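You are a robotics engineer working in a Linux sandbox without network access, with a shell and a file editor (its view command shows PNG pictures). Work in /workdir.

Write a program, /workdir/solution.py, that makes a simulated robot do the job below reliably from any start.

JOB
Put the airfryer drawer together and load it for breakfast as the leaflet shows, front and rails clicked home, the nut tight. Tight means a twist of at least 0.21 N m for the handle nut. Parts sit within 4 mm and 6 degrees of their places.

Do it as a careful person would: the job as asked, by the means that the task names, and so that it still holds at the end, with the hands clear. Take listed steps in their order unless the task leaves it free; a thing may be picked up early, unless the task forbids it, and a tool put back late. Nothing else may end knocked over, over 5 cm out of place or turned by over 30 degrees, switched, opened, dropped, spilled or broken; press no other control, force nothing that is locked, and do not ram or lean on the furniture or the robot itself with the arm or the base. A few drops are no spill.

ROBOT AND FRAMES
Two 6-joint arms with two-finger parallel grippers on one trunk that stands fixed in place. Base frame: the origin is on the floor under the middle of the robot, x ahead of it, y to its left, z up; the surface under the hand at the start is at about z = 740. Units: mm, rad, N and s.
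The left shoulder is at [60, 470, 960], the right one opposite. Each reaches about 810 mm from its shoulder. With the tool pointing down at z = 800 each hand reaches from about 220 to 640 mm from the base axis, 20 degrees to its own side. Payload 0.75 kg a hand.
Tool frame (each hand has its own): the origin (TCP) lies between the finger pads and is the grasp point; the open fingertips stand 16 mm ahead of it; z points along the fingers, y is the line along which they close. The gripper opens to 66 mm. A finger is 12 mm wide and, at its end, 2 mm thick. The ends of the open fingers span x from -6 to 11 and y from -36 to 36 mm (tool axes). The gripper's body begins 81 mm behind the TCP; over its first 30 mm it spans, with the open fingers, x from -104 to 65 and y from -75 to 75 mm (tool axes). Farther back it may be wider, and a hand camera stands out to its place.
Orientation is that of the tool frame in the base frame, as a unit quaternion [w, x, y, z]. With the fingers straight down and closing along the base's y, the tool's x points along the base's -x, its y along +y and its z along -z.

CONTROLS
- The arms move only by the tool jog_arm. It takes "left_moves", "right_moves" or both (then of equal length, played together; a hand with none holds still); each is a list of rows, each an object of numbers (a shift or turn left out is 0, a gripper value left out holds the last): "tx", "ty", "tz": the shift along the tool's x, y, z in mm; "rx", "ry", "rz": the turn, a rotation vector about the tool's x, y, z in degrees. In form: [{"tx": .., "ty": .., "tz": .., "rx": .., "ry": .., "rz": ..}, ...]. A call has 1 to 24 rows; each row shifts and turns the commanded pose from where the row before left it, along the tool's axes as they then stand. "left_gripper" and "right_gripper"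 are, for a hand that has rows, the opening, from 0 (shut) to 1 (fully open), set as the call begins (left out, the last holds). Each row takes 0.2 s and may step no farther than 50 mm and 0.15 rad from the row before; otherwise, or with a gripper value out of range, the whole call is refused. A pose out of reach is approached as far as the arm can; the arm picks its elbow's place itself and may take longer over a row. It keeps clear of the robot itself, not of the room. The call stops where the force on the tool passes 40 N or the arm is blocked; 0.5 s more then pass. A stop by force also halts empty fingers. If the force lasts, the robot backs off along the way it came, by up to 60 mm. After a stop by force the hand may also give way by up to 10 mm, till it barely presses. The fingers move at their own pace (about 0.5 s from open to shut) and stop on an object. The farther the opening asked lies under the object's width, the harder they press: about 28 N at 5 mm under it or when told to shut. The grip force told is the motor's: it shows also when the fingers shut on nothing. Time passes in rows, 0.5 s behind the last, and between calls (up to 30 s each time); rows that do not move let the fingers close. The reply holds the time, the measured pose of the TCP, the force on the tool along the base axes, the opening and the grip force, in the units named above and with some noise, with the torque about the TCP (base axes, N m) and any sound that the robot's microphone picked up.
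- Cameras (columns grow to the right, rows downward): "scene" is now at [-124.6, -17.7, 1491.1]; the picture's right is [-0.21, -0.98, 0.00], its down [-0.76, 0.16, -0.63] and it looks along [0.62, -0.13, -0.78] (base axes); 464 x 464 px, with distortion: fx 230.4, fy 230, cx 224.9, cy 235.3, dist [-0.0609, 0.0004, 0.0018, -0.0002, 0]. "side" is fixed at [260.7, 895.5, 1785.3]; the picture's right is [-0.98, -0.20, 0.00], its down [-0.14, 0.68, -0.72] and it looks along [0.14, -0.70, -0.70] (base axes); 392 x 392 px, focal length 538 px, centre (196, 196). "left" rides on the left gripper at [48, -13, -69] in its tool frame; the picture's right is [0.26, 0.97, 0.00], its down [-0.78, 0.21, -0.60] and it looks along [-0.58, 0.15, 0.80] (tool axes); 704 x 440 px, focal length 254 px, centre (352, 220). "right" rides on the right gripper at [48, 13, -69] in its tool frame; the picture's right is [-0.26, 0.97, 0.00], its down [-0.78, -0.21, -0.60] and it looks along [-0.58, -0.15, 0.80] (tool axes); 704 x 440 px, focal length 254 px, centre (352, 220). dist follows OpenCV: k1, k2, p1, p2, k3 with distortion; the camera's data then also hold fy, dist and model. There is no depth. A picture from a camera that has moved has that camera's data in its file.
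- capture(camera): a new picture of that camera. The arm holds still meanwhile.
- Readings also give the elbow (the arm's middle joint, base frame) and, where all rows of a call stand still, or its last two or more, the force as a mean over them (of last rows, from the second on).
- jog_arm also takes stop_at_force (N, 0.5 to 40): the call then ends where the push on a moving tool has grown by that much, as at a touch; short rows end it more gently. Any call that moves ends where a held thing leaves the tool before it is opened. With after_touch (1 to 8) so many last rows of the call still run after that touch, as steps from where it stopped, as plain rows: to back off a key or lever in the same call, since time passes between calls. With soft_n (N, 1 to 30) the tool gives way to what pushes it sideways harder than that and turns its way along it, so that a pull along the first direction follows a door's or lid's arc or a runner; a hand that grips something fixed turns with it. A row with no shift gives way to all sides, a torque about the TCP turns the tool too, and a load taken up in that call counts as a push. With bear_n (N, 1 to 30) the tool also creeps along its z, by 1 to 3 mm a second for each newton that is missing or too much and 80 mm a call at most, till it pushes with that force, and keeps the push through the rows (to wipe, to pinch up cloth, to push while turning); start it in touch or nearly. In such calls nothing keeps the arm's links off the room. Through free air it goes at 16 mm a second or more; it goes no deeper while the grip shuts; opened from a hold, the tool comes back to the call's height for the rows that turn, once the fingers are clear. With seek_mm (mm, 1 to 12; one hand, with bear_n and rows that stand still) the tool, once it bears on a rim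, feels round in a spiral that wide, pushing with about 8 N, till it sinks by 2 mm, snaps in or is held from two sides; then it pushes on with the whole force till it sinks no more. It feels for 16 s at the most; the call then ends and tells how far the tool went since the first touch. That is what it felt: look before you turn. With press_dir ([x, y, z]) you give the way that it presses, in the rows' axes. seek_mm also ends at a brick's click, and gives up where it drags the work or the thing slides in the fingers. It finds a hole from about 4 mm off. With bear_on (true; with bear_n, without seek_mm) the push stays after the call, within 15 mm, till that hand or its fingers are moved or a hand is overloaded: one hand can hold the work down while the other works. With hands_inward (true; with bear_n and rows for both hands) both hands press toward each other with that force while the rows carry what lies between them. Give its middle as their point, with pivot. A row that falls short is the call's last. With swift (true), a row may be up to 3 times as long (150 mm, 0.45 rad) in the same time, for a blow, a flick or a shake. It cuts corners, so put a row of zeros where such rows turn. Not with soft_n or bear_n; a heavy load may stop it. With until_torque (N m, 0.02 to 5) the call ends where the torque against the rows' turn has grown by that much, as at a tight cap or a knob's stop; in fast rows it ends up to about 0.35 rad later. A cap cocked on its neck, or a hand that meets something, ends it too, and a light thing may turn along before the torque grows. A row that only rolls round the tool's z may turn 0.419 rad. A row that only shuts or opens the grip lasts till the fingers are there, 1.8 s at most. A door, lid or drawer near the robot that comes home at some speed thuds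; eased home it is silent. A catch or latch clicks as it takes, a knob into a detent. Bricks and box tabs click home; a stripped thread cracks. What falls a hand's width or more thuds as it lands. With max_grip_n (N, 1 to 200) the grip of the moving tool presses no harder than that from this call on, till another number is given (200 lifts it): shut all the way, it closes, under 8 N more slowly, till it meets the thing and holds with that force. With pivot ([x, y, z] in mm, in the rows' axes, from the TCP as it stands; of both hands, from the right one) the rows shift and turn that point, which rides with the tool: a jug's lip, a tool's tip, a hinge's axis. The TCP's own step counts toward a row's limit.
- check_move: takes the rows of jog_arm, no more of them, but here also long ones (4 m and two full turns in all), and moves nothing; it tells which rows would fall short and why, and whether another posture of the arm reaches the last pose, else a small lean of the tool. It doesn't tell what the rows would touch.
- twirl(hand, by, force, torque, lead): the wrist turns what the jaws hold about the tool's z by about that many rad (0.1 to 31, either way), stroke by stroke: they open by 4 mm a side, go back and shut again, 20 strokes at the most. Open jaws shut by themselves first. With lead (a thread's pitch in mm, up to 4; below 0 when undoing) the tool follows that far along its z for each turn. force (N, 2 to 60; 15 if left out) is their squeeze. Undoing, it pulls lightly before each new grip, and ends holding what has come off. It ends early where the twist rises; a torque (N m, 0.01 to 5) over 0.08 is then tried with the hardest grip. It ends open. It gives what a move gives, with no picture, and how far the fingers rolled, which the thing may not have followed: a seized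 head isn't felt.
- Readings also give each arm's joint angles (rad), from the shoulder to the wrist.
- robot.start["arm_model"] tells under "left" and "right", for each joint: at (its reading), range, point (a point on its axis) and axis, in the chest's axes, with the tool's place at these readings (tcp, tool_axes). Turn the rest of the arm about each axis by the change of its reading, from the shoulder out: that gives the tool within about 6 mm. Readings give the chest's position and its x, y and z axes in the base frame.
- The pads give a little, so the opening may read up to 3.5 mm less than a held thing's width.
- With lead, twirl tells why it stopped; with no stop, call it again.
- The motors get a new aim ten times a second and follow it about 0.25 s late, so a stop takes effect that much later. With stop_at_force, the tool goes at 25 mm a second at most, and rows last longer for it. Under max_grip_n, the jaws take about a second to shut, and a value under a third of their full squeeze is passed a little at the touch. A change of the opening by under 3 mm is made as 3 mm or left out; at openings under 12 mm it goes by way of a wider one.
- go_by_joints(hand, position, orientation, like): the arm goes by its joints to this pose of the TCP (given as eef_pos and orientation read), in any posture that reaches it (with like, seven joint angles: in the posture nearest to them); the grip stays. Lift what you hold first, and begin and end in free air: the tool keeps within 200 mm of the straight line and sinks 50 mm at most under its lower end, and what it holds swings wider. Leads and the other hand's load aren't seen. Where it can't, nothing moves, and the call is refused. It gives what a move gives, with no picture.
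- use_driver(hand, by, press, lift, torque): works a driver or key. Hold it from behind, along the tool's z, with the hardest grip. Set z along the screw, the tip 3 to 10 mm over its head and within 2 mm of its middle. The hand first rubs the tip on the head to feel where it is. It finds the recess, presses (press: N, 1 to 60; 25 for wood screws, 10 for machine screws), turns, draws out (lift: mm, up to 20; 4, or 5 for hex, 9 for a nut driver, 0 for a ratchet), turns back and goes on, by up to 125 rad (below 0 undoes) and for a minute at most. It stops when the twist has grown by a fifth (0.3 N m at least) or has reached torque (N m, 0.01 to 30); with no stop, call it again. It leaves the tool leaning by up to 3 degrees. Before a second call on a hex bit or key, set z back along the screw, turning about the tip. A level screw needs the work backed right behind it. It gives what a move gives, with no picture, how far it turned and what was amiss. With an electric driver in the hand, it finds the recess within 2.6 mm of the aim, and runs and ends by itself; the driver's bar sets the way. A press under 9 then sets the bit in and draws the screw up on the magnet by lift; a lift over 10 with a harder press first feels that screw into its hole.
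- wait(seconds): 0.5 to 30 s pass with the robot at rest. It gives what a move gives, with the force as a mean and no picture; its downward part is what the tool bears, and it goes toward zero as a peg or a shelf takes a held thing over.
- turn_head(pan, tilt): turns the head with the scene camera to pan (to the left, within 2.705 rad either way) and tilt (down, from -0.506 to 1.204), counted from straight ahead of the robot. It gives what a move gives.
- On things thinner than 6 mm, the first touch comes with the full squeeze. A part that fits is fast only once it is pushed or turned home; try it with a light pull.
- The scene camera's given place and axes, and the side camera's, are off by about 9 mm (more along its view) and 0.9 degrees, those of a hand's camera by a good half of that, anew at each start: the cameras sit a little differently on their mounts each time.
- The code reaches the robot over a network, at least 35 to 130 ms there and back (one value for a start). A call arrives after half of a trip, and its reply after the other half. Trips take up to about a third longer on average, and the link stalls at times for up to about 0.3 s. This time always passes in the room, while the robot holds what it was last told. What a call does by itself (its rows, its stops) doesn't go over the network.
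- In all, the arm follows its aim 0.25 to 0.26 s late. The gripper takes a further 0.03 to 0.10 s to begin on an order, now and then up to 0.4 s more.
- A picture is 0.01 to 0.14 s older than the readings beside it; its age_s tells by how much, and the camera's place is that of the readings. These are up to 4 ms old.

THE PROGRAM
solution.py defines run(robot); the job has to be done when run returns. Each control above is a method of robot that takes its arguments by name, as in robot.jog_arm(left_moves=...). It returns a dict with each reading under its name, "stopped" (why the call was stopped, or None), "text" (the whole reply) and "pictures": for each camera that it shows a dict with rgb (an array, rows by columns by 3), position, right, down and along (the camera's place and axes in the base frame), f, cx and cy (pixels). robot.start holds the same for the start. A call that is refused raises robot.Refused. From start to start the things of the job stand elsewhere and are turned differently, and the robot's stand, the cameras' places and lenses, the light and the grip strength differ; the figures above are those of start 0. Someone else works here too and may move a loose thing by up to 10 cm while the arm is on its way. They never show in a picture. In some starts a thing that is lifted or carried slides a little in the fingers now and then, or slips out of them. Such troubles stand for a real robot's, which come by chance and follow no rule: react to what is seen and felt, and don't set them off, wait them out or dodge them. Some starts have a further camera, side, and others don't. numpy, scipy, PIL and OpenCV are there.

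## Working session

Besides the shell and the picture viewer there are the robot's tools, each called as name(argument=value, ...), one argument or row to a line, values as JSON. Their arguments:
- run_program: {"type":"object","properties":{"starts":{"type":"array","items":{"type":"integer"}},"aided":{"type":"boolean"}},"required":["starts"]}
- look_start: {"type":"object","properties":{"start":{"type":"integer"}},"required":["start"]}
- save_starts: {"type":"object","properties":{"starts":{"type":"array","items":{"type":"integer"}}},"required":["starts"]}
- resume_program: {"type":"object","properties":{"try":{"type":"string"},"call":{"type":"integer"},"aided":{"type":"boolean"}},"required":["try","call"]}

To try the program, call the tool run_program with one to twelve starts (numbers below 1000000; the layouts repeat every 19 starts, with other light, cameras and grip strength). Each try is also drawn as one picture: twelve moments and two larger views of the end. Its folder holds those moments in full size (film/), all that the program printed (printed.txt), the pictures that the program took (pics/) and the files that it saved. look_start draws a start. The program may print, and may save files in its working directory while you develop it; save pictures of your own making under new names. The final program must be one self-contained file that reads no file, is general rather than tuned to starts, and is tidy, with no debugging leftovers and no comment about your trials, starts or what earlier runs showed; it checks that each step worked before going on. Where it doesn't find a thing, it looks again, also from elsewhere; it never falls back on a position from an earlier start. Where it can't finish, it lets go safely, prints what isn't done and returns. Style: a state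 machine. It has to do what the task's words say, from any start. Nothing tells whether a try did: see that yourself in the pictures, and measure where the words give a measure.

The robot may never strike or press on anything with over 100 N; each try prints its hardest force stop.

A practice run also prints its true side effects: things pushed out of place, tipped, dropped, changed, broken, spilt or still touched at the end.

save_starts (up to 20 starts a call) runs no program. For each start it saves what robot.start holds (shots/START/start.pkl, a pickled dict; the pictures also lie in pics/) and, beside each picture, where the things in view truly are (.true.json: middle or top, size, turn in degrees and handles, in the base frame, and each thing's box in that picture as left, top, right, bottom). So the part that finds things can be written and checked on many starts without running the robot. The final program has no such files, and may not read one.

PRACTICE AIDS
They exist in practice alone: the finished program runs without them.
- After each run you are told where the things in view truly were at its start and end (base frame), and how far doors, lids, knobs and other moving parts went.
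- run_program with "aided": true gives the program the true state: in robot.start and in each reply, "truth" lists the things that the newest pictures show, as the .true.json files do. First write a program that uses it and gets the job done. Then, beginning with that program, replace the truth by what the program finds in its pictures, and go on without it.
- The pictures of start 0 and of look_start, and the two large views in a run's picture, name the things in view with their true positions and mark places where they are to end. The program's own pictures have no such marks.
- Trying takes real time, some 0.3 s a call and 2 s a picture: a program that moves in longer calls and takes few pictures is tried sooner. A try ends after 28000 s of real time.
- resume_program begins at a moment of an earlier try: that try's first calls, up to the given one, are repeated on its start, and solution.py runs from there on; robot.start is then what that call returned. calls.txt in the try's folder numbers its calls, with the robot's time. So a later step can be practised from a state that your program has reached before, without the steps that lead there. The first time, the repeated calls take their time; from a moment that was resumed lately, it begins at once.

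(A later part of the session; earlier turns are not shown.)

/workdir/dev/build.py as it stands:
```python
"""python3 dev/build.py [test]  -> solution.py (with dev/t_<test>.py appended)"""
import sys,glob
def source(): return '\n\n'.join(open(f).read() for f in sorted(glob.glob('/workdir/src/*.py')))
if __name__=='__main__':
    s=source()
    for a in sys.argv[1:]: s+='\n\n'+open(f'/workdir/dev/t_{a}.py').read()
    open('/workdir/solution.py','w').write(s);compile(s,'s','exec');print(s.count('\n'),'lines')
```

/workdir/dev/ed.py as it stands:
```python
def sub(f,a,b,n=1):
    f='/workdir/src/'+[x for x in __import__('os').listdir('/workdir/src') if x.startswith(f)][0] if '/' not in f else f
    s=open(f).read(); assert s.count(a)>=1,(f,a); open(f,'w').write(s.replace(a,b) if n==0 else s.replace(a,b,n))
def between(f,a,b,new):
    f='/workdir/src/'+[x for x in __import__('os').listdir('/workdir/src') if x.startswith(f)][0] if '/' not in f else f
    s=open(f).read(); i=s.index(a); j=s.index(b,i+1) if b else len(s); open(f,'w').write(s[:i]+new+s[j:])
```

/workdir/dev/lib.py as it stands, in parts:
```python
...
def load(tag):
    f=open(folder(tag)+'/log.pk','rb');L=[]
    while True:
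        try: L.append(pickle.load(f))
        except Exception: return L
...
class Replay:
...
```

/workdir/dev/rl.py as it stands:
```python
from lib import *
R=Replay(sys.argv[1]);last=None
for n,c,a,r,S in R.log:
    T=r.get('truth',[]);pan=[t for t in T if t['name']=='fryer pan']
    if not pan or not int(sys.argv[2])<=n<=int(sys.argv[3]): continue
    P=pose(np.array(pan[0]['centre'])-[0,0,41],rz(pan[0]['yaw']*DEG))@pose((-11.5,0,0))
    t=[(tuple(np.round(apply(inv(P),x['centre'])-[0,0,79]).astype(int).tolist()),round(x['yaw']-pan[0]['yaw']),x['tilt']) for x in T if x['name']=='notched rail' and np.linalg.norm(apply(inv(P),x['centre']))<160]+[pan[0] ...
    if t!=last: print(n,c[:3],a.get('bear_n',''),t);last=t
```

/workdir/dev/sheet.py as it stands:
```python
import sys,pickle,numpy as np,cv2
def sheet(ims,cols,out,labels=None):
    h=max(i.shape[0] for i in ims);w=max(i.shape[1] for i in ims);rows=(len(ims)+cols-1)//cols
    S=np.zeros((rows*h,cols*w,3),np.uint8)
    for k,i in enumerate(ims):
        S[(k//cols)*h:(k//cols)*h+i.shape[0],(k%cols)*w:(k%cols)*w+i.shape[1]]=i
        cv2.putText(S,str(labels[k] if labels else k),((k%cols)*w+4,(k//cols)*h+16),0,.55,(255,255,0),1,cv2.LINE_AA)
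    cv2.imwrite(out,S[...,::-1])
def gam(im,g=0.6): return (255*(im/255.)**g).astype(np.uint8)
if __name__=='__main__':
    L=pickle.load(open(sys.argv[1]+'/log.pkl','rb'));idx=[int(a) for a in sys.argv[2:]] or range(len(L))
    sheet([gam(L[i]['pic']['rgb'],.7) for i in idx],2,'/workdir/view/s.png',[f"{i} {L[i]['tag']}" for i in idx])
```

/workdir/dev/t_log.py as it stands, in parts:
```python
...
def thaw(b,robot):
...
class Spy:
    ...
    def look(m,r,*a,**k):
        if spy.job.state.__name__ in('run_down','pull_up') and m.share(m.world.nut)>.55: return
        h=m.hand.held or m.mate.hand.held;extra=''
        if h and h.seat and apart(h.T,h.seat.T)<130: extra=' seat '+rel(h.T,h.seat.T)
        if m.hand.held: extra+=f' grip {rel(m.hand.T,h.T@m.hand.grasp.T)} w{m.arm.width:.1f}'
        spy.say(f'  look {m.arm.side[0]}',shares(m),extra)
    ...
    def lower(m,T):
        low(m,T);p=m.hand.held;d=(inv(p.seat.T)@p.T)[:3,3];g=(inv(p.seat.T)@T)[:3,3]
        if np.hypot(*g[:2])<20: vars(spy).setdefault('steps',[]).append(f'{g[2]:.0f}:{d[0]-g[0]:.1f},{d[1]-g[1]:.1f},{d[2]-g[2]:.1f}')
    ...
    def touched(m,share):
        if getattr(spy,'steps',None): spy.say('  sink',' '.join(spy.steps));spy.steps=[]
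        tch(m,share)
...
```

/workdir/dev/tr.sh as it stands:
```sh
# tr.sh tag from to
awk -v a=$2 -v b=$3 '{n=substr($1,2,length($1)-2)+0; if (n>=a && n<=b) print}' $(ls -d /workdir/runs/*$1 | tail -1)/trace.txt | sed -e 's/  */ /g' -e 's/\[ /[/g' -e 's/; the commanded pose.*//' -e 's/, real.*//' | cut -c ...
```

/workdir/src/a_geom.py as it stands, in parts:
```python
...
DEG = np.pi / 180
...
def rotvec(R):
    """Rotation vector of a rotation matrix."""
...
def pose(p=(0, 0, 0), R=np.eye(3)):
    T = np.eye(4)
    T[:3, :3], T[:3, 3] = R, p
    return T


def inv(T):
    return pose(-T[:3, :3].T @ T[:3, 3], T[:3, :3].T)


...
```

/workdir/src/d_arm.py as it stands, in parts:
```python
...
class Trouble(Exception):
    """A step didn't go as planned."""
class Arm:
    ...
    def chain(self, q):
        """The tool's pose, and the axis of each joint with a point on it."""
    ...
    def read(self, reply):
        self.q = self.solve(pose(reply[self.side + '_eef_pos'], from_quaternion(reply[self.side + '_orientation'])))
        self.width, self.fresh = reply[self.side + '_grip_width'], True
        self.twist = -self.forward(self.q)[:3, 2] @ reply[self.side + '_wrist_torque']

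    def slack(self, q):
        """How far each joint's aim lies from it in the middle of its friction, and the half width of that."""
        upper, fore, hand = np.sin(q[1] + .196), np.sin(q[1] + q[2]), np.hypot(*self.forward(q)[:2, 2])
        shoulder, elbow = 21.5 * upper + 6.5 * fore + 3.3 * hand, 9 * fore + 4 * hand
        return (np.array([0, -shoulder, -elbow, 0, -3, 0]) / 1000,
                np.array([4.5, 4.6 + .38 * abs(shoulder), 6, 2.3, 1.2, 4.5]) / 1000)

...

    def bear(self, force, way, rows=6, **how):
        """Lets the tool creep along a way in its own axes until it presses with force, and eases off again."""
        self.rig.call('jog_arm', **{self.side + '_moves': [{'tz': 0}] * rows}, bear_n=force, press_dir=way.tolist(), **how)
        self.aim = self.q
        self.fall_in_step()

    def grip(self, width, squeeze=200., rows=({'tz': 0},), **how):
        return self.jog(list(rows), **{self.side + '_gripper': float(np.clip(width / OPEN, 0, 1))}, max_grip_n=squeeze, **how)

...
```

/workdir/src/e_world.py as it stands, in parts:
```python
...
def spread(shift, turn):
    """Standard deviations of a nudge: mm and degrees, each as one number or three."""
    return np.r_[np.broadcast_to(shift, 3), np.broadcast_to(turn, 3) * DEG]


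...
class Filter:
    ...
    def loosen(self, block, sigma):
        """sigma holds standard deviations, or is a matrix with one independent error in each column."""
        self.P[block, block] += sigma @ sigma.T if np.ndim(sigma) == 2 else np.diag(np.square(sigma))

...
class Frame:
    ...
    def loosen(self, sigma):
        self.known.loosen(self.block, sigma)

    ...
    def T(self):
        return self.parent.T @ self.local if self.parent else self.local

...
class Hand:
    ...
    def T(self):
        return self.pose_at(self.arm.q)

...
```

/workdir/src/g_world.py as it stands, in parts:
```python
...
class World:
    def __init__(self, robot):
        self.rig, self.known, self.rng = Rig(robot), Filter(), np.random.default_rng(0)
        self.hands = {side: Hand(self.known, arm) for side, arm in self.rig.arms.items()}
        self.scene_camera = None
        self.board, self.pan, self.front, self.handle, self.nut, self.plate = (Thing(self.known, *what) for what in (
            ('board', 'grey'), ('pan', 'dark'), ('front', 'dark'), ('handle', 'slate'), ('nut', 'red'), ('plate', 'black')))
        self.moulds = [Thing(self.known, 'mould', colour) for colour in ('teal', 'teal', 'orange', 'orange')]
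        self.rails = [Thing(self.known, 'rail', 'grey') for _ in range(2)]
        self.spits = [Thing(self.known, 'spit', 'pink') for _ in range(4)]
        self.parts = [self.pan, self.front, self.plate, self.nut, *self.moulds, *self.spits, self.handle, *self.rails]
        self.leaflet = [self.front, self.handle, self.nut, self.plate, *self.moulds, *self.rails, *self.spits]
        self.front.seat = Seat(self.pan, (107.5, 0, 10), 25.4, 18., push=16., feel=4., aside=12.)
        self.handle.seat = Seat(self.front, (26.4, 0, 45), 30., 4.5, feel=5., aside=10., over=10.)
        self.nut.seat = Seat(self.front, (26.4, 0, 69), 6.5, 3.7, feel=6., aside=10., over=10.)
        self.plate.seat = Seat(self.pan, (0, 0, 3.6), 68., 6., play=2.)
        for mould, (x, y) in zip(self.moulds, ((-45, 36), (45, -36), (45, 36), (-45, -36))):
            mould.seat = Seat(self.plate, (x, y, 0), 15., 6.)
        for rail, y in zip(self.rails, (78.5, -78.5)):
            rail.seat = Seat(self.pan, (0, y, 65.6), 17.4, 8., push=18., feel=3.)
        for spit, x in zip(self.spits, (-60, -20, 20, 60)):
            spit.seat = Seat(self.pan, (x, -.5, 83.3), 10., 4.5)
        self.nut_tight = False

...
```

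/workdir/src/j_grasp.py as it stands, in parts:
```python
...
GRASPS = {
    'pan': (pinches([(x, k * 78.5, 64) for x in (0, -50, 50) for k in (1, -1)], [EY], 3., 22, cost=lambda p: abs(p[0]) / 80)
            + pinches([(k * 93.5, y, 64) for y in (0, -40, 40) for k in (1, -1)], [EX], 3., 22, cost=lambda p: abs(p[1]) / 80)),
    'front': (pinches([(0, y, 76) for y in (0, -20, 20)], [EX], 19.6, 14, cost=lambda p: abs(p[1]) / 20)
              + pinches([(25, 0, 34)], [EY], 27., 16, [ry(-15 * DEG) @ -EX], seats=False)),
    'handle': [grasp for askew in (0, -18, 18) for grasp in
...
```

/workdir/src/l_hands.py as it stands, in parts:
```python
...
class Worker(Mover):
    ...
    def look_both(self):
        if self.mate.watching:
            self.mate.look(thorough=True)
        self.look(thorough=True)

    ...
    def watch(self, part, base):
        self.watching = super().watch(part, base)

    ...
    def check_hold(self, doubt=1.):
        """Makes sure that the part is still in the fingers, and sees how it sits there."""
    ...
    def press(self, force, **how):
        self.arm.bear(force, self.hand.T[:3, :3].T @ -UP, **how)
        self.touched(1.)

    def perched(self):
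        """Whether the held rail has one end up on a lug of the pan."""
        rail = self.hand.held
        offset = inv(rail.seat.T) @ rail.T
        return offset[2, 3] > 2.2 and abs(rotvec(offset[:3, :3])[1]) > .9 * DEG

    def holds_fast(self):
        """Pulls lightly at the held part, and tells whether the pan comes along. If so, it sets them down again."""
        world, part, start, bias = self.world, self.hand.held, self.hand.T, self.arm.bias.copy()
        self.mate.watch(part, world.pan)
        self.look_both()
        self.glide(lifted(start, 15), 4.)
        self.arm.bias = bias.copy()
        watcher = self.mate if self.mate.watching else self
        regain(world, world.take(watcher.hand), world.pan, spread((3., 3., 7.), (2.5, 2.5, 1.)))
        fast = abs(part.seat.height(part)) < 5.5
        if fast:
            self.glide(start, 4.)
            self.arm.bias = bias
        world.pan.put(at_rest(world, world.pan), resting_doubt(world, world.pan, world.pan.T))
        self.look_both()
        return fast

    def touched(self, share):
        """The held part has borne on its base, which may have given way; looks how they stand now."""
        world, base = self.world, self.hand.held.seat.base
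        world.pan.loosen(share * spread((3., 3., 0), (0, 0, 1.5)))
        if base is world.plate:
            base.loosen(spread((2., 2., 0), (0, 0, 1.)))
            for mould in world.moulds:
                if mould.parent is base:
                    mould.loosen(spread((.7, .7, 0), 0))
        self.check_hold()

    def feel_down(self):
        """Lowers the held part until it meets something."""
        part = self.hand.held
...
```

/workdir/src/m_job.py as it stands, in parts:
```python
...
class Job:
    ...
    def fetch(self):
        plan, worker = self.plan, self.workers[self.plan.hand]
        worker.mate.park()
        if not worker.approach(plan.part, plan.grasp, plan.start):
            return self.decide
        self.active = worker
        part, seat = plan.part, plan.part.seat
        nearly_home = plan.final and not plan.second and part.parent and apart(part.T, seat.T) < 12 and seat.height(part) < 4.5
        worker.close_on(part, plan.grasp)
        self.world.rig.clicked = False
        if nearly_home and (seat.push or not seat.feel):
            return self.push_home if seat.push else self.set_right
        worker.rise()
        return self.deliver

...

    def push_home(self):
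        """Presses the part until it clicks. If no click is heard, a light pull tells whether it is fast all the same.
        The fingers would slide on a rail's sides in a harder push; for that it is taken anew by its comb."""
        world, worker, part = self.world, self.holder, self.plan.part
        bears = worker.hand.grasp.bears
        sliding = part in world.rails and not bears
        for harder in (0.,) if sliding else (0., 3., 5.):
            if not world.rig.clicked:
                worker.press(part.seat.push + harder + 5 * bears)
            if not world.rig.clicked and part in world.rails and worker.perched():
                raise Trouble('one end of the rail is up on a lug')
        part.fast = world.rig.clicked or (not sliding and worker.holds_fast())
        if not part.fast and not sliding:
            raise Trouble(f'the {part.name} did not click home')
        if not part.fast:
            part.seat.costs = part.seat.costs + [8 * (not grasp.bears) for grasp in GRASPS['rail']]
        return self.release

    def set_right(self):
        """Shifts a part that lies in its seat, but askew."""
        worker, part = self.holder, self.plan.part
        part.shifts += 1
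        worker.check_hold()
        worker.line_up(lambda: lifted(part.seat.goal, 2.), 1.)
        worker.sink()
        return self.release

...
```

View /workdir/view/s.png

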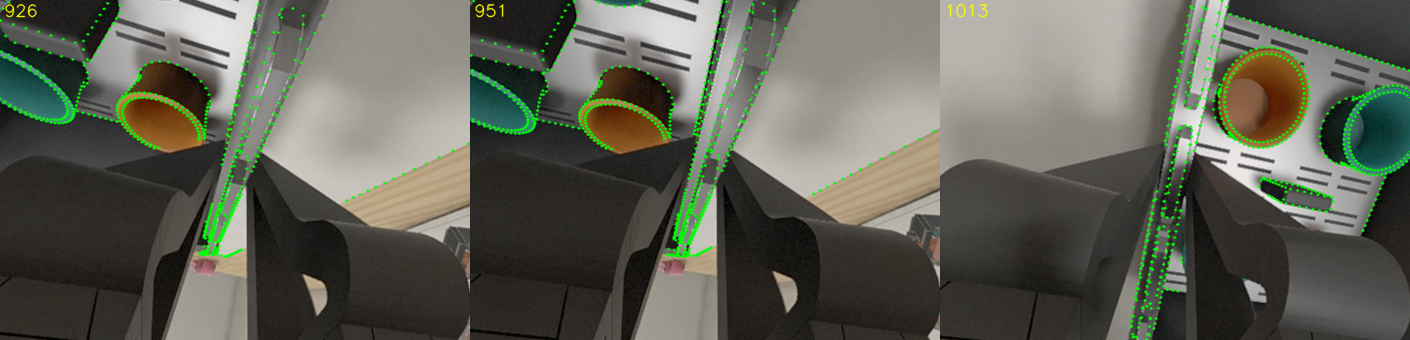

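```bash
cd /workdir/dev; cat > e1.py <<'E'
from ed import *
between('l_',"    def perched(self):","    def holds_fast(self):",'''    def perched(self):
        """Toward which end the held rail slopes down if its other end is up on a lug of the pan; else 0."""
        rail = self.hand.held
        offset = inv(rail.seat.T) @ rail.T
        slope = rotvec(offset[:3, :3])[1] / DEG
        return np.sign(slope) * (offset[2, 3] > 2 and abs(slope) > .7)

    def edge_over(self):
        """Takes the weight off a perched rail, and slides it until its low end bears against the other lug."""
        rail, way, bias = self.hand.held, self.perched(), self.arm.bias.copy()
        offset = inv(rail.seat.T) @ rail.T
        steps = [pose((along, 0, 3.), offset[:3, :3]) for along in np.linspace(offset[0, 3], 5 * way, 4)]
        for step in steps + [pose((4 * way, 0, 1.)), pose((3 * way, 0, -2.))]:
            self.lower(rail.seat.T @ step)
            self.arm.bias = bias.copy()
        self.touched(1.)

''')
sub('m_',"""            if not world.rig.clicked:
                worker.press(part.seat.push + harder + 5 * bears)
""","""            for _ in range(2):
                if not world.rig.clicked and part in world.rails and worker.perched():
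                    worker.edge_over()
            if not world.rig.clicked:
                worker.press(part.seat.push + harder + 5 * bears)
""")
E
python3 e1.py; cd ..; python3 dev/build.py log
```

```text
2957 lines
```

resume_program(
  try="041_start207",
  call=923,
  aided=true,
)

```text
start 207: the program ran to its end; ended at 1829 s after 147 calls; force stops 0; side effects: none; picture: runs/044_start207/film.png
truly, at the start (base frame, mm): fryer pan middle [596.0, -104.0, 789.0], turned 0.0 degrees; drawer handle middle [309.0, -408.0, 754.0], turned 78.0 degrees; crisper plate middle [624.0, 154.0, 769.0], turned -97.0 degrees; teal egg mould middle [431.0, 60.0, 768.0], turned 56.0 degrees; orange egg mould middle [343.0, 130.0, 768.0], turned -17.0 degrees; orange egg mould middle [405.0, 205.0, 768.0], turned -90.0 degrees; teal egg mould middle [449.0, 297.0, 768.0], turned 129.0 degrees; sausage spit middle [486.0, -404.0, 763.0], turned -90.0 degrees; sausage spit middle [486.0, -444.0, 763.0], turned -90.0 degrees; sausage spit middle [486.0, -484.0, 763.0], turned -90.0 degrees; sausage spit middle [486.0, -524.0, 763.0], turned -90.0 degrees; drawer front middle [550.0, -304.0, 790.0], turned -90.0 degrees; handle nut middle [358.0, -280.0, 755.0], turned -90.0 degrees; notched rail middle [415.0, -100.0, 761.0], turned -90.0 degrees; notched rail middle [363.0, -100.0, 761.0], turned -90.0 degrees; white kitchen board middle [490.0, -120.0, 755.0], turned -90.0 degrees
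truly, at the end (base frame, mm): fryer pan middle [429.0, -11.0, 789.0], turned -85.0 degrees; drawer handle middle [440.0, -167.0, 812.0], turned -90.0 degrees; crisper plate middle [430.0, -2.0, 777.0], turned -85.0 degrees; teal egg mould middle [462.0, 46.0, 772.0], turned 43.0 degrees; orange egg mould middle [390.0, 39.0, 772.0], turned -88.0 degrees; orange egg mould middle [470.0, -44.0, 772.0], turned -177.0 degrees; teal egg mould middle [398.0, -50.0, 772.0], turned 149.0 degrees; sausage spit middle [486.0, -404.0, 763.0], turned -90.0 degrees; sausage spit middle [486.0, -444.0, 763.0], turned -90.0 degrees; sausage spit middle [486.0, -484.0, 763.0], turned -90.0 degrees; sausage spit middle [486.0, -524.0, 763.0], turned -90.0 degrees; drawer front middle [438.0, -120.0, 800.0], turned -85.0 degrees; handle nut middle [439.0, -132.0, 829.0], turned -69.0 degrees; notched rail middle [507.0, 7.0, 827.0], turned 95.0 degrees; notched rail middle [350.0, -6.0, 827.0], turned -85.0 degrees; white kitchen board middle [490.0, -120.0, 755.0], turned -90.0 degrees
[944] check: the rail does not sit in its place
[960] push_home: one end of the rail is up on a lug
JUDGE 14/14 seen, worst 472.9 handle[-1 -3  0]y-5t0 plate[3 2 0]y0t0 mould[3 2 0]y0t0 mould[3 2 0]y0t0 mould[3 2 0]y0t0
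calls 1070 clock 1827 real 146 cpu 34 troubles 2
```

```bash
cd /workdir/dev; export OMP_NUM_THREADS=1 OPENBLAS_NUM_THREADS=1 PYTHONPATH=.:$PYTHONPATH; cat > f.sh <<'E'
sh tr.sh $1 $2 $3 240 | grep -v vagueness | sed -e 's/board:[0-9./]* //; s/mould:[0-9./]* //g; s/spit:[0-9./]* //g; s/handle:[0-9./]* //; s/nut:[0-9./]* //; s/plate:[0-9./]* //; s/front:[0-9./]* //; s/grip.*//' | cut -c1-150
E
sh f.sh 044_start207 920 1120 | grep -v "look r pan" | head -50 ; python3 rl.py 044_start207 920 945
```

```text
[923] == push_home (0 s
[929] sink 3:0.7,-1.1,1.3 3:2.9,-1.1,1.5 3:4.8,-1.1,1.6 3:5.0,-1.2,2.1 1:2.8,-1.0,3.7 -2:3.1,-0.9,6.2
[930] look l rail:0.80/126 seat [0.1 -0.4 4.5] rot[-0.5 -1.8 0.3] 
[936] sink 3:1.3,-0.4,1.5 3:2.9,-0.5,1.7 3:3.2,-0.5,1.8 3:2.5,-0.1,2.0 1:1.8,0.1,2.2 -2:1.1,0.3,5.0
[937] look l rail:0.81/128 seat [-3. -0.2 3.5] rot[-0.1 -0.1 0.3] 
[940] look l rail:0.78/128 seat [-0.8 -0.4 2.4] rot[-0.7 -0.1 0.3] 
[940] == release (1648 s
[942] == check (1652 s
[944] look l rail:0.81/115 
[944] !! check: the rail does not sit in its place
[944] sits rail [-2.5 -0.5 2.3] rot[0.1 0.4 0.4]
[944] == recover (1652 s
[945] == fetch rail cost 4.4 left tilt 30 at [0. 0. 24.5] final (1655 s
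[950] look l pan:0.55/34 rail:0.81/124 
[952] look l pan:0.57/31 rail:0.79/168 
[957] closed 2.9 [1.2 -0. -1.3] rot[-0. 0.1 0. ]
[957] == push_home (1680 s
[960] look l pan:0.60/36 rail:0.81/131 seat [-2.8 -1.4 2.2] rot[-0.9 1.7 0.3] 
[960] !! push_home: one end of the rail is up on a lug
[960] == recover (1683 s
[961] look l pan:0.59/33 rail:0.81/128 seat [-3. -1. 2.4] rot[0.2 2.5 0.2] 
[963] look l pan:0.56/39 rail:0.80/133 seat [-2.7 0.3 30.1] rot[-0.5 2.9 0.6] 
[963] == think_again (1686 s
[963] == fit_in rail (1686 s
[965] look l pan:0.54/37 rail:0.80/126 seat [1.2 0.3 37.3] rot[0.2 0.5 0.1] 
[969] look l pan:0.58/38 rail:0.79/134 seat [1. 3.4 39.2] rot[1.3 -0.8 0.3] 
[969] == insert (1699 s
[972] look r rail:0.74/60 rail:0.80/32 seat [0.1 0.7 23.3] rot[-0. -0.1 0.2]
[973] look l pan:0.52/41 rail:0.80/134 seat [0.3 0.7 23.4] rot[0.8 -0.4 0.1] 
[976] look r rail:0.73/60 rail:0.81/32 seat [-0.4 1. 22.8] rot[-0.1 -0.1 -0. ]
[977] look l pan:0.52/40 rail:0.81/133 seat [-1. 0.6 22.9] rot[-0.1 -0.2 -0.1] 
[981] look r rail:0.73/60 rail:0.82/31 seat [0.1 1.2 20.8] rot[-0.1 -0.1 0.3]
[982] look l pan:0.54/40 rail:0.80/133 seat [-0.5 0.9 20.9] rot[0.2 -0.1 0.3] 
[990] sink 18:-0.9,-0.5,1.5 15:-0.3,-0.3,-0.3 12:0.7,0.3,0.7 9:0.5,-0.3,-0.6 6:0.8,0.1,2.4 3:1.4,-0.2,1.7 -0:1.7,0.3,2.8 -3:1.8,0.3,5.8
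[991] look l pan:0.59/37 rail:0.83/133 seat [1.2 0. 2.8] rot[0.6 -1. 0.3] 
[991] == push_home (1727 s
[997] sink 3:0.4,-0.3,0.1 3:1.1,-0.9,1.3 3:1.3,-0.7,1.2 3:2.4,-0.7,1.3 1:0.9,-1.0,1.7 -2:0.8,-0.6,4.5
[998] look l pan:0.64/33 rail:0.82/133 seat [-2.8 -0.1 3.3] rot[0.3 -0.8 0.4] 
[1004] sink 3:0.2,-0.4,0.4 3:0.7,-0.8,0.4 3:0.9,-1.1,0.7 3:1.8,-1.3,0.2 1:0.7,-0.7,2.3 -2:0.5,-0.6,5.4
[1005] look l pan:0.61/33 rail:0.81/134 seat [-2.7 -0.3 3. ] rot[0.3 0.3 0.3] 
[1006] jog_arm: None snap
[1008] look l pan:0.60/36 rail:0.83/135 seat [-3. -0.5 1.5] rot[0.7 -0.3 0.4] 
[1008] == release (1741 s
[1010] == check (1745 s
[1011] look r rail:0.77/81 rail:0.81/31 
[1012] look l pan:0.60/40 rail:0.79/128 
[1012] sits rail [-0.2 -0.1 0.3] rot[-0.1 0.1 0.1]
[1012] == fetch rail cost 1.5 right tilt 0 at [0. 0. 11.] final (1745 s
[1018] look r rail:0.77/113 
[1020] look r rail:0.75/131 
923 sta  [((4, 79, 2), 180, 2), [420.0, -11.0, 789.0]]
924 jog  [((5, 79, 3), 180, 3), [420.0, -11.0, 789.0]]
926 jog  [((4, 79, 3), 180, 2), [420.0, -11.0, 789.0]]
927 jog  [((2, 79, 3), 180, 3), [420.0, -11.0, 789.0]]
928 jog  [((1, 79, 3), 180, 2), [420.0, -11.0, 789.0]]
929 jog  [((3, 79, 2), 180, 2), [420.0, -11.0, 789.0]]
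931 jog  [((4, 79, 3), 180, 2), [420.0, -11.0, 789.0]]
933 jog  [((2, 79, 3), 180, 2), [420.0, -11.0, 789.0]]
934 jog  [((0, 80, 3), 180, 1), [420.0, -11.0, 789.0]]
935 jog  [((0, 80, 1), 180, 0), [420.0, -11.0, 789.0]]
936 jog  [((1, 79, 1), 180, 0), [421.0, -11.0, 789.0]]
938 jog 18.0 [((0, 78, 1), 180, 0), [423.0, -11.0, 789.0]]
```

```bash
cd /workdir/dev; export OMP_NUM_THREADS=1 OPENBLAS_NUM_THREADS=1 PYTHONPATH=.:$PYTHONPATH; python3 rl.py 044_start207 936 965;python3 rl.py 044_start207 988 1010; python3 bears.py 044 | sed -e 's/  */ /g' -e 's/\[ /[/g'; python3 - <<'E'
from lib import *
for e in load('044_start207'):
    if e[0] in (938,958,1006): print(e[3]['text'][:900],'\n')
E
```

```text
936 jog  [((1, 79, 1), 180, 0), [421.0, -11.0, 789.0]]
938 jog 18.0 [((0, 78, 1), 180, 0), [423.0, -11.0, 789.0]]
958 jog 23.0 [((1, 79, 0), 180, 0), [425.0, -11.0, 790.0]]
959 go_  [((1, 79, 2), 180, 0), [425.0, -11.0, 789.0]]
960 cap  [((1, 79, 3), 180, 0), [425.0, -11.0, 789.0]]
962 jog  [((1, 81, 31), 180, 1), [425.0, -11.0, 789.0]]
964 jog  [((4, 80, 37), 180, 3), [425.0, -11.0, 789.0]]
965 cap  [((3, 81, 37), 180, 3), [425.0, -11.0, 789.0]]
988 jog  [((4, 78, 4), 180, 1), [425.0, -11.0, 789.0]]
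989 jog  [((4, 79, 2), 180, 2), [425.0, -11.0, 789.0]]
992 jog  [((4, 79, 3), 180, 2), [425.0, -11.0, 789.0]]
993 jog  [((3, 79, 4), 180, 2), [425.0, -11.0, 789.0]]
994 jog  [((1, 79, 3), 180, 2), [425.0, -11.0, 789.0]]
995 jog  [((0, 79, 4), 180, 2), [425.0, -11.0, 789.0]]
996 jog  [((0, 79, 2), 180, 1), [425.0, -11.0, 789.0]]
999 jog  [((1, 79, 2), 180, 1), [425.0, -11.0, 789.0]]
1000 jog  [((0, 79, 2), 180, 1), [425.0, -11.0, 789.0]]
1002 jog  [((0, 79, 2), 180, 0), [425.0, -11.0, 789.0]]
1003 jog  [((0, 79, 2), 180, 1), [425.0, -11.0, 789.0]]
1004 jog  [((1, 79, 2), 180, 1), [425.0, -11.0, 789.0]]
1006 jog 23.0 [((1, 79, -1), 180, 0), [429.0, -10.0, 790.0]]
1007 go_  [((0, 79, 0), 180, 0), [429.0, -11.0, 789.0]]
207 938 l 18.0 z [0.47 -0.02 -0.88] mv [3.6 2.3 -2.4] F [-8 -5 17] [1 0 1]t0 [0 0 1]t0 pan [0. 2.] 
207 958 l 23.0 z [0.53 -0. -0.85] mv [3.8 3.9 -1.9] F [-6 -2 20] [0 0 1]t0 [1 0 0]t0 pan [0. 2.] 
207 1006 l 23.0 z [0.54 -0.03 -0.84] mv [2.7 4.8 -2.6] F [-8 -5 21] [1 0 2]t1 [1 1 -1]t0 pan [-0. 4.] snap
207 1063 r 18.0 z [-0.03 -0.09 -1. ] mv [0.1 -0.2 -1.4] F [2 -2 20] [-1 0 1]t0 [0 0 0]t0 pan [0. 0.] snap
clock: 1647.0
left_eef_pos: [501.5, 12.6, 834.8]
left_orientation: [0.171, 0.613, 0.753, -0.17]
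left_wrist_force: [-5.9, 7.6, 17.0]
left_mean force: [-9.17, 10.05, 14.71]
left_wrist_torque: [0.3, 0.36, -0.11]
left_grip_width: 10.0
left_grip_force: 24.0
left_joint angles: [0.702, 0.93, 0.0, 0.911, 0.401, 0.976, -0.84]
left_elbow: [270.9, 292.0, 1092.1]
right_eef_pos: [314.8, -24.9, 971.5]
right_orientation: [0.255, 0.274, 0.915, 0.153]
right_wrist_force: [1.5, 0.8, -0.5]
right_mean force: [0.49, 1.19, -0.44]
right_wrist_torque: [-0.01, 0.04, 0.01]
right_grip_width: 36.1
right_grip_force: 0.1
right_joint angles: [1.236, 0.335, 0.0, 1.532, -0.597, 1.002, 2.077]
right_elbow: [110.8, -324.0, 1224.1]
left joints allow a turn about the tool's z of: [2.094, -3.84]
chest position: [-0.5, 0.1, 960.2]
chest axes: [[1.0, 0.0, 0.0005], [0.0, 1.0, -0.0002], [-0.0005, 0.0002, 1.0]]
head pan, tilt: [-0. 

clock: 1682.1
left_eef_pos: [503.9, 17.2, 847.6]
left_orientation: [0.185, 0.739, -0.615, 0.202]
left_wrist_force: [-2.9, 5.9, 20.1]
left_mean force: [-3.45, 5.4, 11.95]
left_wrist_torque: [0.2, 0.38, -0.28]
left_grip_width: 3.1
left_grip_force: 23.9
left_joint angles: [0.681, 0.866, 0.0, 1.016, 0.483, 0.894, 2.199]
left_elbow: [267.0, 302.1, 1109.0]
right_eef_pos: [448.8, -430.5, 1152.3]
right_orientation: [0.644, -0.002, 0.765, -0.001]
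right_wrist_force: [1.7, 1.2, 0.3]
right_mean force: [1.68, 0.77, -0.08]
right_wrist_torque: [-0.06, -0.07, -0.06]
right_grip_width: 36.1
right_grip_force: 0.0
right_joint angles: [0.202, -0.518, 0.0, 2.304, -1.768, 0.202, 1.801]
right_elbow: [-35.0, -489.9, 1250.0]
left joints allow a turn about the tool's z of: [5.236, -0.873]
chest position: [-0.6, 0.2, 960.2]
chest axes: [[1.0, 0.0, 0.0006], [0.0, 1.0, -0.0003], [-0.0006, 0.0003, 1.0]]
head pan, tilt 

clock: 1740.3
left_eef_pos: [508.8, 15.2, 846.7]
left_orientation: [0.202, 0.728, -0.624, 0.2]
left_wrist_force: [-5.7, 7.7, 21.3]
left_mean force: [-8.46, 10.22, 16.28]
left_wrist_torque: [0.38, 0.33, -0.4]
left_grip_width: 3.0
left_grip_force: 24.5
left_joint angles: [0.665, 0.904, 0.0, 0.951, 0.522, 0.942, 2.15]
left_elbow: [273.9, 302.0, 1098.9]
right_eef_pos: [455.2, -115.2, 910.1]
right_orientation: [-0.426, 0.772, 0.351, 0.316]
right_wrist_force: [0.7, 0.4, -0.8]
right_mean force: [-0.11, -0.14, -0.45]
right_wrist_torque: [0.05, -0.03, -0.03]
right_grip_width: 36.1
right_grip_force: 0.0
right_joint angles: [0.464, 0.447, 0.0, 1.888, 1.677, 0.784, 1.429]
right_elbow: [223.9, -388.0, 1205.0]
left joints allow a turn about the tool's z of: [5.061, -0.873]
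chest position: [-0.6, 0.2, 960.2]
chest axes: [[1.0, 0.0, 0.0006], [0.0, 1.0, -0.0004], [-0.0006, 0.0004, 1.0]]
head pan, tilt: [ 
```

```bash
cd /workdir/dev; export OMP_NUM_THREADS=1 OPENBLAS_NUM_THREADS=1 PYTHONPATH=.:$PYTHONPATH; cat > stiff.py <<'E'
from lib import *
for tag in ('041_start207','041_start204','041_start216'):
    R=Replay(tag);L=R.log;X=[];Y=[]
    for k,e in enumerate(L):
        if e[1]=='capture' and L[k-1][1]=='jog_arm' and not L[k-1][3]['stopped'] and k>30:
            r=L[k-1][3];side='left' if 'left_moves' in L[k-1][2] else 'right'
            job=thaw(e[4],R);a=job.world.rig.arms[side]
            if not a.in_step: continue
            a.read(r);T,axes,points=a.chain(a.q);F=-np.array(r[side+'_wrist_force']);M=-np.array(r[side+'_wrist_torque'])
            tau=np.cross(axes,T[:3,3]-points)@F/1000+axes@M
            X.append(tau);Y.append((a.aim-a.q-a.slack(a.q)[0])*1000)
    X=np.array(X);Y=np.array(Y);print(tag,len(X))
    for j in range(6):
        A=np.c_[X[:,j],np.ones(len(X))];c=np.linalg.lstsq(A,Y[:,j],rcond=None)[0];res=Y[:,j]-A@c
        print('  joint',j,'mrad/Nm %.2f off %.1f  tau std %.2f res %.1f corr %.2f'%(c[0],c[1],X[:,j].std(),res.std(),np.corrcoef(X[:,j],Y[:,j])[0,1]))
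E
python3 stiff.py
```

```text
041_start207 211
  joint 0 mrad/Nm 1.24 off 0.4  tau std 0.43 res 3.4 corr 0.16
  joint 1 mrad/Nm 2.70 off 5.0  tau std 1.55 res 6.6 corr 0.54
  joint 2 mrad/Nm 0.65 off -4.0  tau std 2.09 res 7.5 corr 0.18
  joint 3 mrad/Nm 7.94 off 1.0  tau std 0.20 res 4.0 corr 0.37
  joint 4 mrad/Nm 1.54 off 4.3  tau std 1.41 res 5.2 corr 0.38
  joint 5 mrad/Nm 46.18 off -1.7  tau std 0.09 res 5.0 corr 0.65
041_start204 178
  joint 0 mrad/Nm 2.42 off -0.8  tau std 0.46 res 3.2 corr 0.33
  joint 1 mrad/Nm 3.12 off 0.8  tau std 1.60 res 6.7 corr 0.60
  joint 2 mrad/Nm 0.57 off 5.0  tau std 1.99 res 11.4 corr 0.10
  joint 3 mrad/Nm 7.99 off 1.2  tau std 0.20 res 3.9 corr 0.38
  joint 4 mrad/Nm 1.52 off -0.1  tau std 1.37 res 6.8 corr 0.29
  joint 5 mrad/Nm 37.87 off -0.1  tau std 0.10 res 4.5 corr 0.64
041_start216 175
  joint 0 mrad/Nm 0.61 off 0.1  tau std 0.51 res 2.6 corr 0.12
  joint 1 mrad/Nm 2.26 off 1.9  tau std 1.61 res 4.9 corr 0.59
  joint 2 mrad/Nm 1.78 off 1.0  tau std 1.96 res 5.7 corr 0.52
  joint 3 mrad/Nm 6.29 off -1.4  tau std 0.21 res 4.3 corr 0.29
  joint 4 mrad/Nm 0.72 off 1.2  tau std 1.20 res 4.7 corr 0.18
  joint 5 mrad/Nm 30.03 off 0.1  tau std 0.07 res 5.1 corr 0.39
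```

```bash
cd /workdir/dev; export OMP_NUM_THREADS=1 OPENBLAS_NUM_THREADS=1 PYTHONPATH=.:$PYTHONPATH; cat > stiff.py <<'E'
from lib import *
# command offset in the presses: from the reply's text/keys
L=load('044_start207')
e=[e for e in L if e[0]==938][0];print([k for k in e[3] if k not in('text',)]);print(e[3]['text'][900:1500])
X=[];Y=[]
for tag in ('041_start207','041_start204','041_start216','041_start209'):
    R=Replay(tag);L=R.log
    for k,e in enumerate(L):
        if e[1]=='capture' and L[k-1][1]=='jog_arm' and not L[k-1][3]['stopped'] and k>30:
            r=L[k-1][3];side='left' if 'left_moves' in L[k-1][2] else 'right'
            job=thaw(e[4],R);a=job.world.rig.arms[side]
            if not a.in_step: continue
            a.read(r);T,axes,points=a.chain(a.q);F=-np.array(r[side+'_wrist_force']);M=-np.array(r[side+'_wrist_torque'])
            X.append(np.c_[np.cross(axes,T[:3,3]-points)@F/1000,axes@M]);Y.append((a.aim-a.q-a.slack(a.q)[0])*1000)
X=np.array(X);Y=np.array(Y)
for j in range(6):
    A=np.c_[X[:,j],np.ones(len(X))];c=np.linalg.lstsq(A,Y[:,j],rcond=None)[0];res=Y[:,j]-A@c
    print('  joint',j,c,'std',X[:,j].std(0),Y[:,j].std().round(1),res.std().round(1))
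E
python3 stiff.py
```

```text
['stopped', 'clock', 'left_eef_pos', 'left_orientation', 'left_wrist_force', 'left_mean force', 'left_wrist_torque', 'left_grip_width', 'left_grip_force', 'left_joint angles', 'left_elbow', 'right_eef_pos', 'right_orientation', 'right_wrist_force', 'right_mean force', 'right_wrist_torque', 'right_grip_width', 'right_grip_force', 'right_joint angles', 'right_elbow', "left joints allow a turn about the tool's z of", 'chest position', 'chest axes', 'head pan, tilt', 'truth']
169, 0.93]
  joint 0 [1.52 1.23 0.01] std [0.46 0.09] 3.1 3.1
  joint 1 [ 3.28 13.99  2.88] std [1.76 0.14] 7.7 6.1
  joint 2 [ 0.86 -2.52  0.21] std [2.13 0.14] 9.3 9.1
  joint 3 [ 5.87 14.58  0.32] std [0.17 0.07] 4.3 4.1
  joint 4 [ 1.95 13.6   2.18] std [1.37 0.14] 6.2 5.7
  joint 5 [ 0.   39.69 -0.81] std [0.   0.08] 6.0 4.9
```

```bash
cd /workdir/dev; cat > e1.py <<'E'
from ed import *
between('m_',"    def push_home(self):","    def set_right(self):",'''    def push_home(self):
        """Presses the part until it clicks. If no click is heard, a light pull tells whether it is fast all the same.
        The fingers would slide on a rail's sides in a harder push; for that it is taken anew by its comb."""
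        world, worker, part = self.world, self.holder, self.plan.part
        bears = worker.hand.grasp.bears
        sliding = part in world.rails and not bears
        for harder in (0.,) if sliding else (0., 3., 5.):
            for _ in range(1 + sliding):
                if not world.rig.clicked and worker.perched():
                    worker.edge_over()
            if not world.rig.clicked:
                worker.press(part.seat.push + harder + 6 * bears)
        if not world.rig.clicked and sliding and not worker.perched():
            part.seat.costs = part.seat.costs + [8 * (not grasp.bears) for grasp in GRASPS['rail']]
            return self.release
        part.fast = world.rig.clicked or (not sliding and worker.holds_fast())
        if not part.fast:
            raise Trouble(f'the {part.name} did not click home')
        return self.release

''')
sub('l_',"""        \"\"\"Toward which end the held rail slopes down if its other end is up on a lug of the pan; else 0.\"\"\"
        rail = self.hand.held
        offset = inv(rail.seat.T) @ rail.T
        slope = rotvec(offset[:3, :3])[1] / DEG
        return np.sign(slope) * (offset[2, 3] > 2 and abs(slope) > .7)
""","""        \"\"\"If the held part is a rail with one end up on a lug of the pan, toward which end it slopes down; else 0.\"\"\"
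        part = self.hand.held
        offset = inv(part.seat.T) @ part.T
        slope = rotvec(offset[:3, :3])[1] / DEG
        return np.sign(slope) * (part in self.world.rails and offset[2, 3] > 2 and abs(slope) > .7)
""")
sub('l_',"""                    mould.loosen(spread((.7, .7, 0), 0))
        self.check_hold()
""","""                    mould.loosen(spread((.7, .7, 0), 0))
        self.check_hold()
        if self.mate.watching:
            self.mate.look(thorough=True)
""")
sub('l_',"np.linspace(offset[0, 3], 5 * way, 4)]","np.linspace(offset[0, 3], 6 * way, 4)]")
sub('l_',"[pose((4 * way, 0, 1.)), pose((3 * way, 0, -2.))]","[pose((5 * way, 0, 1.)), pose((4 * way, 0, -1.))]")
sub('d_',"def bear(self, force, way, rows=6, **how):","def bear(self, force, way, rows=8, **how):")
sub('g_',"17.4, 8., push=18., feel=3.)","17.4, 8., push=19., feel=3.)")
sub('m_',"""        if nearly_home and (seat.push or not seat.feel):
            return self.push_home if seat.push else self.set_right
""","""        if nearly_home and seat.push:
            worker.mate.watch(part, seat.base)
            worker.look_both()
            return self.push_home
        if nearly_home and not seat.feel:
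            return self.set_right
""")
E
python3 e1.py; cd ..; python3 dev/build.py log;  echo "041_start206 64" > dev/resume.txt; echo "job.troubles>=4 or job.world.front.seated" > dev/stop.txt
```

```text
2962 lines
```

resume_program(
  try="041_start206",
  call=64,
  aided=true,
)

```text
start 206: the program ran to its end; ended at 572 s after 220 calls; force stops 0; side effects: none; picture: runs/045_start206/film.png
truly, at the start (base frame, mm): fryer pan middle [623.0, 130.0, 789.0], turned -88.0 degrees; drawer handle middle [344.0, -271.0, 757.0], turned -70.0 degrees; crisper plate middle [557.0, 341.0, 773.0], turned -89.0 degrees; teal egg mould middle [369.0, 229.0, 768.0], turned 3.0 degrees; orange egg mould middle [305.0, 411.0, 765.0], turned 9.0 degrees; orange egg mould middle [400.0, 403.0, 768.0], turned -89.0 degrees; teal egg mould middle [515.0, 483.0, 768.0], turned -18.0 degrees; sausage spit middle [494.0, -205.0, 763.0], turned -89.0 degrees; sausage spit middle [495.0, -245.0, 763.0], turned -89.0 degrees; sausage spit middle [495.0, -285.0, 763.0], turned -89.0 degrees; sausage spit middle [496.0, -325.0, 763.0], turned -89.0 degrees; drawer front middle [545.0, -58.0, 772.0], turned 14.0 degrees; handle nut middle [363.0, -83.0, 755.0], turned -89.0 degrees; notched rail middle [411.0, 43.0, 753.0], turned -102.0 degrees; notched rail middle [365.0, 97.0, 761.0], turned -89.0 degrees; white kitchen board middle [492.0, 80.0, 755.0], turned -89.0 degrees
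truly, at the end (base frame, mm): fryer pan middle [429.0, 6.0, 789.0], turned 173.0 degrees; drawer handle middle [344.0, -271.0, 757.0], turned -70.0 degrees; crisper plate middle [557.0, 341.0, 773.0], turned -89.0 degrees; teal egg mould middle [369.0, 229.0, 768.0], turned 3.0 degrees; orange egg mould middle [305.0, 411.0, 764.0], turned 9.0 degrees; orange egg mould middle [400.0, 403.0, 768.0], turned -89.0 degrees; teal egg mould middle [515.0, 483.0, 768.0], turned -18.0 degrees; sausage spit middle [494.0, -205.0, 763.0], turned -89.0 degrees; sausage spit middle [495.0, -245.0, 763.0], turned -89.0 degrees; sausage spit middle [495.0, -285.0, 763.0], turned -89.0 degrees; sausage spit middle [496.0, -325.0, 763.0], turned -89.0 degrees; drawer front middle [320.0, 19.0, 800.0], turned 173.0 degrees; handle nut middle [602.0, 490.0, 755.0], turned -17.0 degrees; notched rail middle [391.0, 464.0, 761.0], turned 176.0 degrees; notched rail middle [578.0, -114.0, 761.0], turned 24.0 degrees; white kitchen board middle [492.0, 80.0, 755.0], turned -89.0 degrees
[91] set_down: the right hand was stopped on its way: stopped in row 5 (right hand): the held t
[92] recover: the rail has left the fingers
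JUDGE 14/14 seen, worst 558.4 handle[-106  285  -55]y117t0 plate[ -75 -348   -4]y-82t0 mould[  53 -178   -4]y0t0 mould[ 229 -351   -8]y0t16 mould[ 134 -355   -4]y0t0
calls 284 clock 570 real 214 cpu 57 troubles 2
```

```bash
cd /workdir; echo "041_start200 125" > dev/resume.txt; cd dev; sh tr.sh 045_start206 60 400 130 | grep "==\|!!" | head -30
```

```text
[64] == set_down front (0 s
[76] == arrange (182 s
[76] == fetch rail cost 1.2 right tilt -30 at [0. 0. 11.] to [552.3 -130.8] (182 s
[90] == set_down rail (212 s
[91] !! set_down: the right hand was stopped on its way: stopped in row 5 (right hand): the held thing left the tool
[91] == recover (214 s
[92] !! recover: the rail has left the fingers
[92] == recover (214 s
[92] == search rail (214 s
[98] == arrange (230 s
[98] == fetch nut cost 0.4 left tilt -20 at [0. 0. 10.] to [610.6 493.2] (230 s
[113] == set_down nut (258 s
[123] == arrange (279 s
[123] == fetch rail cost 5.5 left tilt 10 at [-40. -2.5 13. ] > -20 to [589.6 -113.5] (279 s
[133] == hand_over rail (299 s
[148] == set_down rail (331 s
[156] == arrange (345 s
[156] == fetch rail cost 5.8 right tilt -20 at [-40. -2.5 13. ] > 0 to [399.3 467.6] (345 s
[169] == hand_over rail (368 s
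[188] == set_down rail (405 s
[198] == arrange (423 s
[198] == drag (423 s
[214] == search pan (463 s
[217] == arrange (467 s
[217] == drag (467 s
[229] == search pan (488 s
[232] == arrange (494 s
[232] == fetch front cost 2.1 left tilt 0 at [0. 0. 76.] final (494 s
[242] == fit_in front (513 s
[249] == insert (533 s
```

resume_program(
  try="041_start200",
  call=125,
  aided=true,
)

```text
start 200: the program ran to its end; ended at 380 s after 53 calls; force stops 0; side effects: none; picture: runs/046_start200/film.png
truly, at the start (base frame, mm): fryer pan middle [545.0, -69.0, 789.0], turned 60.0 degrees; drawer handle middle [265.0, -385.0, 754.0], turned 91.0 degrees; crisper plate middle [534.0, 286.0, 773.0], turned -49.0 degrees; teal egg mould middle [277.0, 139.0, 768.0], turned 36.0 degrees; orange egg mould middle [404.0, 125.0, 768.0], turned 133.0 degrees; orange egg mould middle [355.0, 255.0, 768.0], turned -90.0 degrees; teal egg mould middle [354.0, 377.0, 768.0], turned 105.0 degrees; sausage spit middle [436.0, -355.0, 763.0], turned -90.0 degrees; sausage spit middle [436.0, -395.0, 763.0], turned -90.0 degrees; sausage spit middle [436.0, -435.0, 763.0], turned -90.0 degrees; sausage spit middle [436.0, -475.0, 763.0], turned -90.0 degrees; drawer front middle [500.0, -254.0, 790.0], turned -90.0 degrees; handle nut middle [294.0, -215.0, 755.0], turned -100.0 degrees; notched rail middle [365.0, -50.0, 761.0], turned -90.0 degrees; notched rail middle [313.0, -50.0, 761.0], turned -90.0 degrees; white kitchen board middle [440.0, -70.0, 755.0], turned -90.0 degrees
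truly, at the end (base frame, mm): fryer pan middle [378.0, -15.0, 789.0], turned 172.0 degrees; drawer handle middle [265.0, -385.0, 754.0], turned 91.0 degrees; crisper plate middle [534.0, 286.0, 773.0], turned -49.0 degrees; teal egg mould middle [277.0, 139.0, 768.0], turned 36.0 degrees; orange egg mould middle [404.0, 125.0, 768.0], turned 133.0 degrees; orange egg mould middle [355.0, 255.0, 768.0], turned -90.0 degrees; teal egg mould middle [354.0, 377.0, 768.0], turned 105.0 degrees; sausage spit middle [436.0, -355.0, 763.0], turned -90.0 degrees; sausage spit middle [436.0, -395.0, 763.0], turned -90.0 degrees; sausage spit middle [436.0, -435.0, 763.0], turned -90.0 degrees; sausage spit middle [436.0, -475.0, 763.0], turned -90.0 degrees; drawer front middle [269.0, 0.0, 800.0], turned 172.0 degrees; handle nut middle [294.0, -215.0, 755.0], turned -100.0 degrees; notched rail middle [535.0, 111.0, 761.0], turned -28.0 degrees; notched rail middle [587.0, -386.0, 761.0], turned -92.0 degrees; white kitchen board middle [440.0, -70.0, 755.0], turned -90.0 degrees
JUDGE 14/14 seen, worst 459.9 handle[-97 382 -58]y-81t23 plate[-101 -320   -4]y-41t0 mould[  88 -102   -4]y0t0 mould[  50 -106   -4]y0t0 mould[ 117 -228   -4]y0t0
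calls 178 clock 378 real 51 cpu 17 troubles 0
```

```bash
cd /workdir/dev; sh tr.sh 046_start200 60 400 150 | head -40
```

```text
[125] == search front (0 s
[128] look r board:0.85/71 pan:0.75/40 front:0.05/54 spit:0.85/33 handle:0.84/30 rail:0.79/61 rail:0.84/43 
[128] == fetch front cost 3.1 right tilt 0 at [0. 0. 76.] final (308 s
[132] look r front:0.82/67 
[134] look r front:0.83/85 
[140] closed 19.6 [-1. -0. -0.2] rot[-0. -0.2 -0. ]
[142] look r front:0.80/83 grip [-1.2 0. -0.8] rot[0.1 -0.2 -0.2] w19.6
[142] == fit_in front (336 s
[145] look r front:0.83/83 seat [7.3 1.9 49.2] rot[-0.5 1. 0.7] grip [-1.1 0. -0.7] rot[-0.1 -0.4 -0.1] w19.6
[147] look l board:0.84/46 pan:0.70/63 front:0.66/96 plate:0.78/40 mould:0.76/30 seat [6.4 2.2 49.3] rot[-0.2 1. 0.9]
[148] look r front:0.83/83 seat [6.8 3. 49. ] rot[-0.1 1. 0.8] grip [-1.3 0. -0.8] rot[-0.1 -0.1 -0. ] w19.6
[148] == insert (349 s
[150] look l board:0.84/46 pan:0.73/54 front:0.69/93 plate:0.79/40 mould:0.75/30 seat [0.1 1.7 30.4] rot[0.5 -0.4 0.1]
[151] look r front:0.82/83 seat [-1.5 2.6 29.9] rot[0.6 -0.5 -0.3] grip [-1.3 0. -0.8] rot[-0. -0.2 -0.1] w19.6
[155] look l board:0.84/45 pan:0.76/55 front:0.71/93 plate:0.79/40 mould:0.76/30 seat [-0.6 0.6 30.8] rot[0. 0. -0.]
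[156] look r front:0.83/83 seat [0.5 1. 30.9] rot[-0.1 -0. 0.1] grip [-1.3 0. -0.8] rot[-0.1 -0.1 -0.1] w19.6
[158] look l board:0.84/45 pan:0.76/53 front:0.70/92 plate:0.79/40 mould:0.77/30 seat [-0.2 0.6 30.8] rot[0.2 -0. 0.1]
[159] look r front:0.83/83 seat [-0.1 1.4 30.7] rot[0.3 -0. 0.1] grip [-1.4 0. -0.8] rot[-0.1 -0.1 -0.1] w19.6
[171] jog_arm: None snap
[171] sink 28:-0.6,-0.4,1.3 25:-0.6,0.1,1.3 22:-0.5,-0.6,1.9 19:0.2,-0.6,1.0 16:-0.0,-0.3,-0.4 13:0.0,-0.3,0.2 10:-0.3,-0.5,1.1 7:0.4,-0.2,-1.0 4:0.3,
[172] look r front:0.82/83 seat [-0.1 0.5 0.2] rot[-0.4 0.1 0.4] grip [-0.9 0. -0.6] rot[-0. -0.1 -0.1] w19.6
[173] look l board:0.83/44 pan:0.70/32 front:0.74/86 plate:0.79/39 mould:0.76/30 seat [-0.1 -0. 0.3] rot[0.1 0.1 0.4]
[173] == push_home (372 s
[173] == release (372 s
[175] == check (378 s
[176] look l board:0.84/46 pan:0.72/39 front:0.74/91 plate:0.79/39 mould:0.77/30 
[177] look r pan:0.83/30 front:0.83/88 
[177] sits front [0.1 0.1 0.1] rot[0.2 0.1 0.3]
[178] JUDGE 14/14 seen, worst 459.9 handle[-97 382 -58]y-81t23 plate[-101 -320 -4]y-41t0 mould[88 -102 -4]y0t0 mould[50 -106 -4]y0t0 mould[117 -228 -4
```

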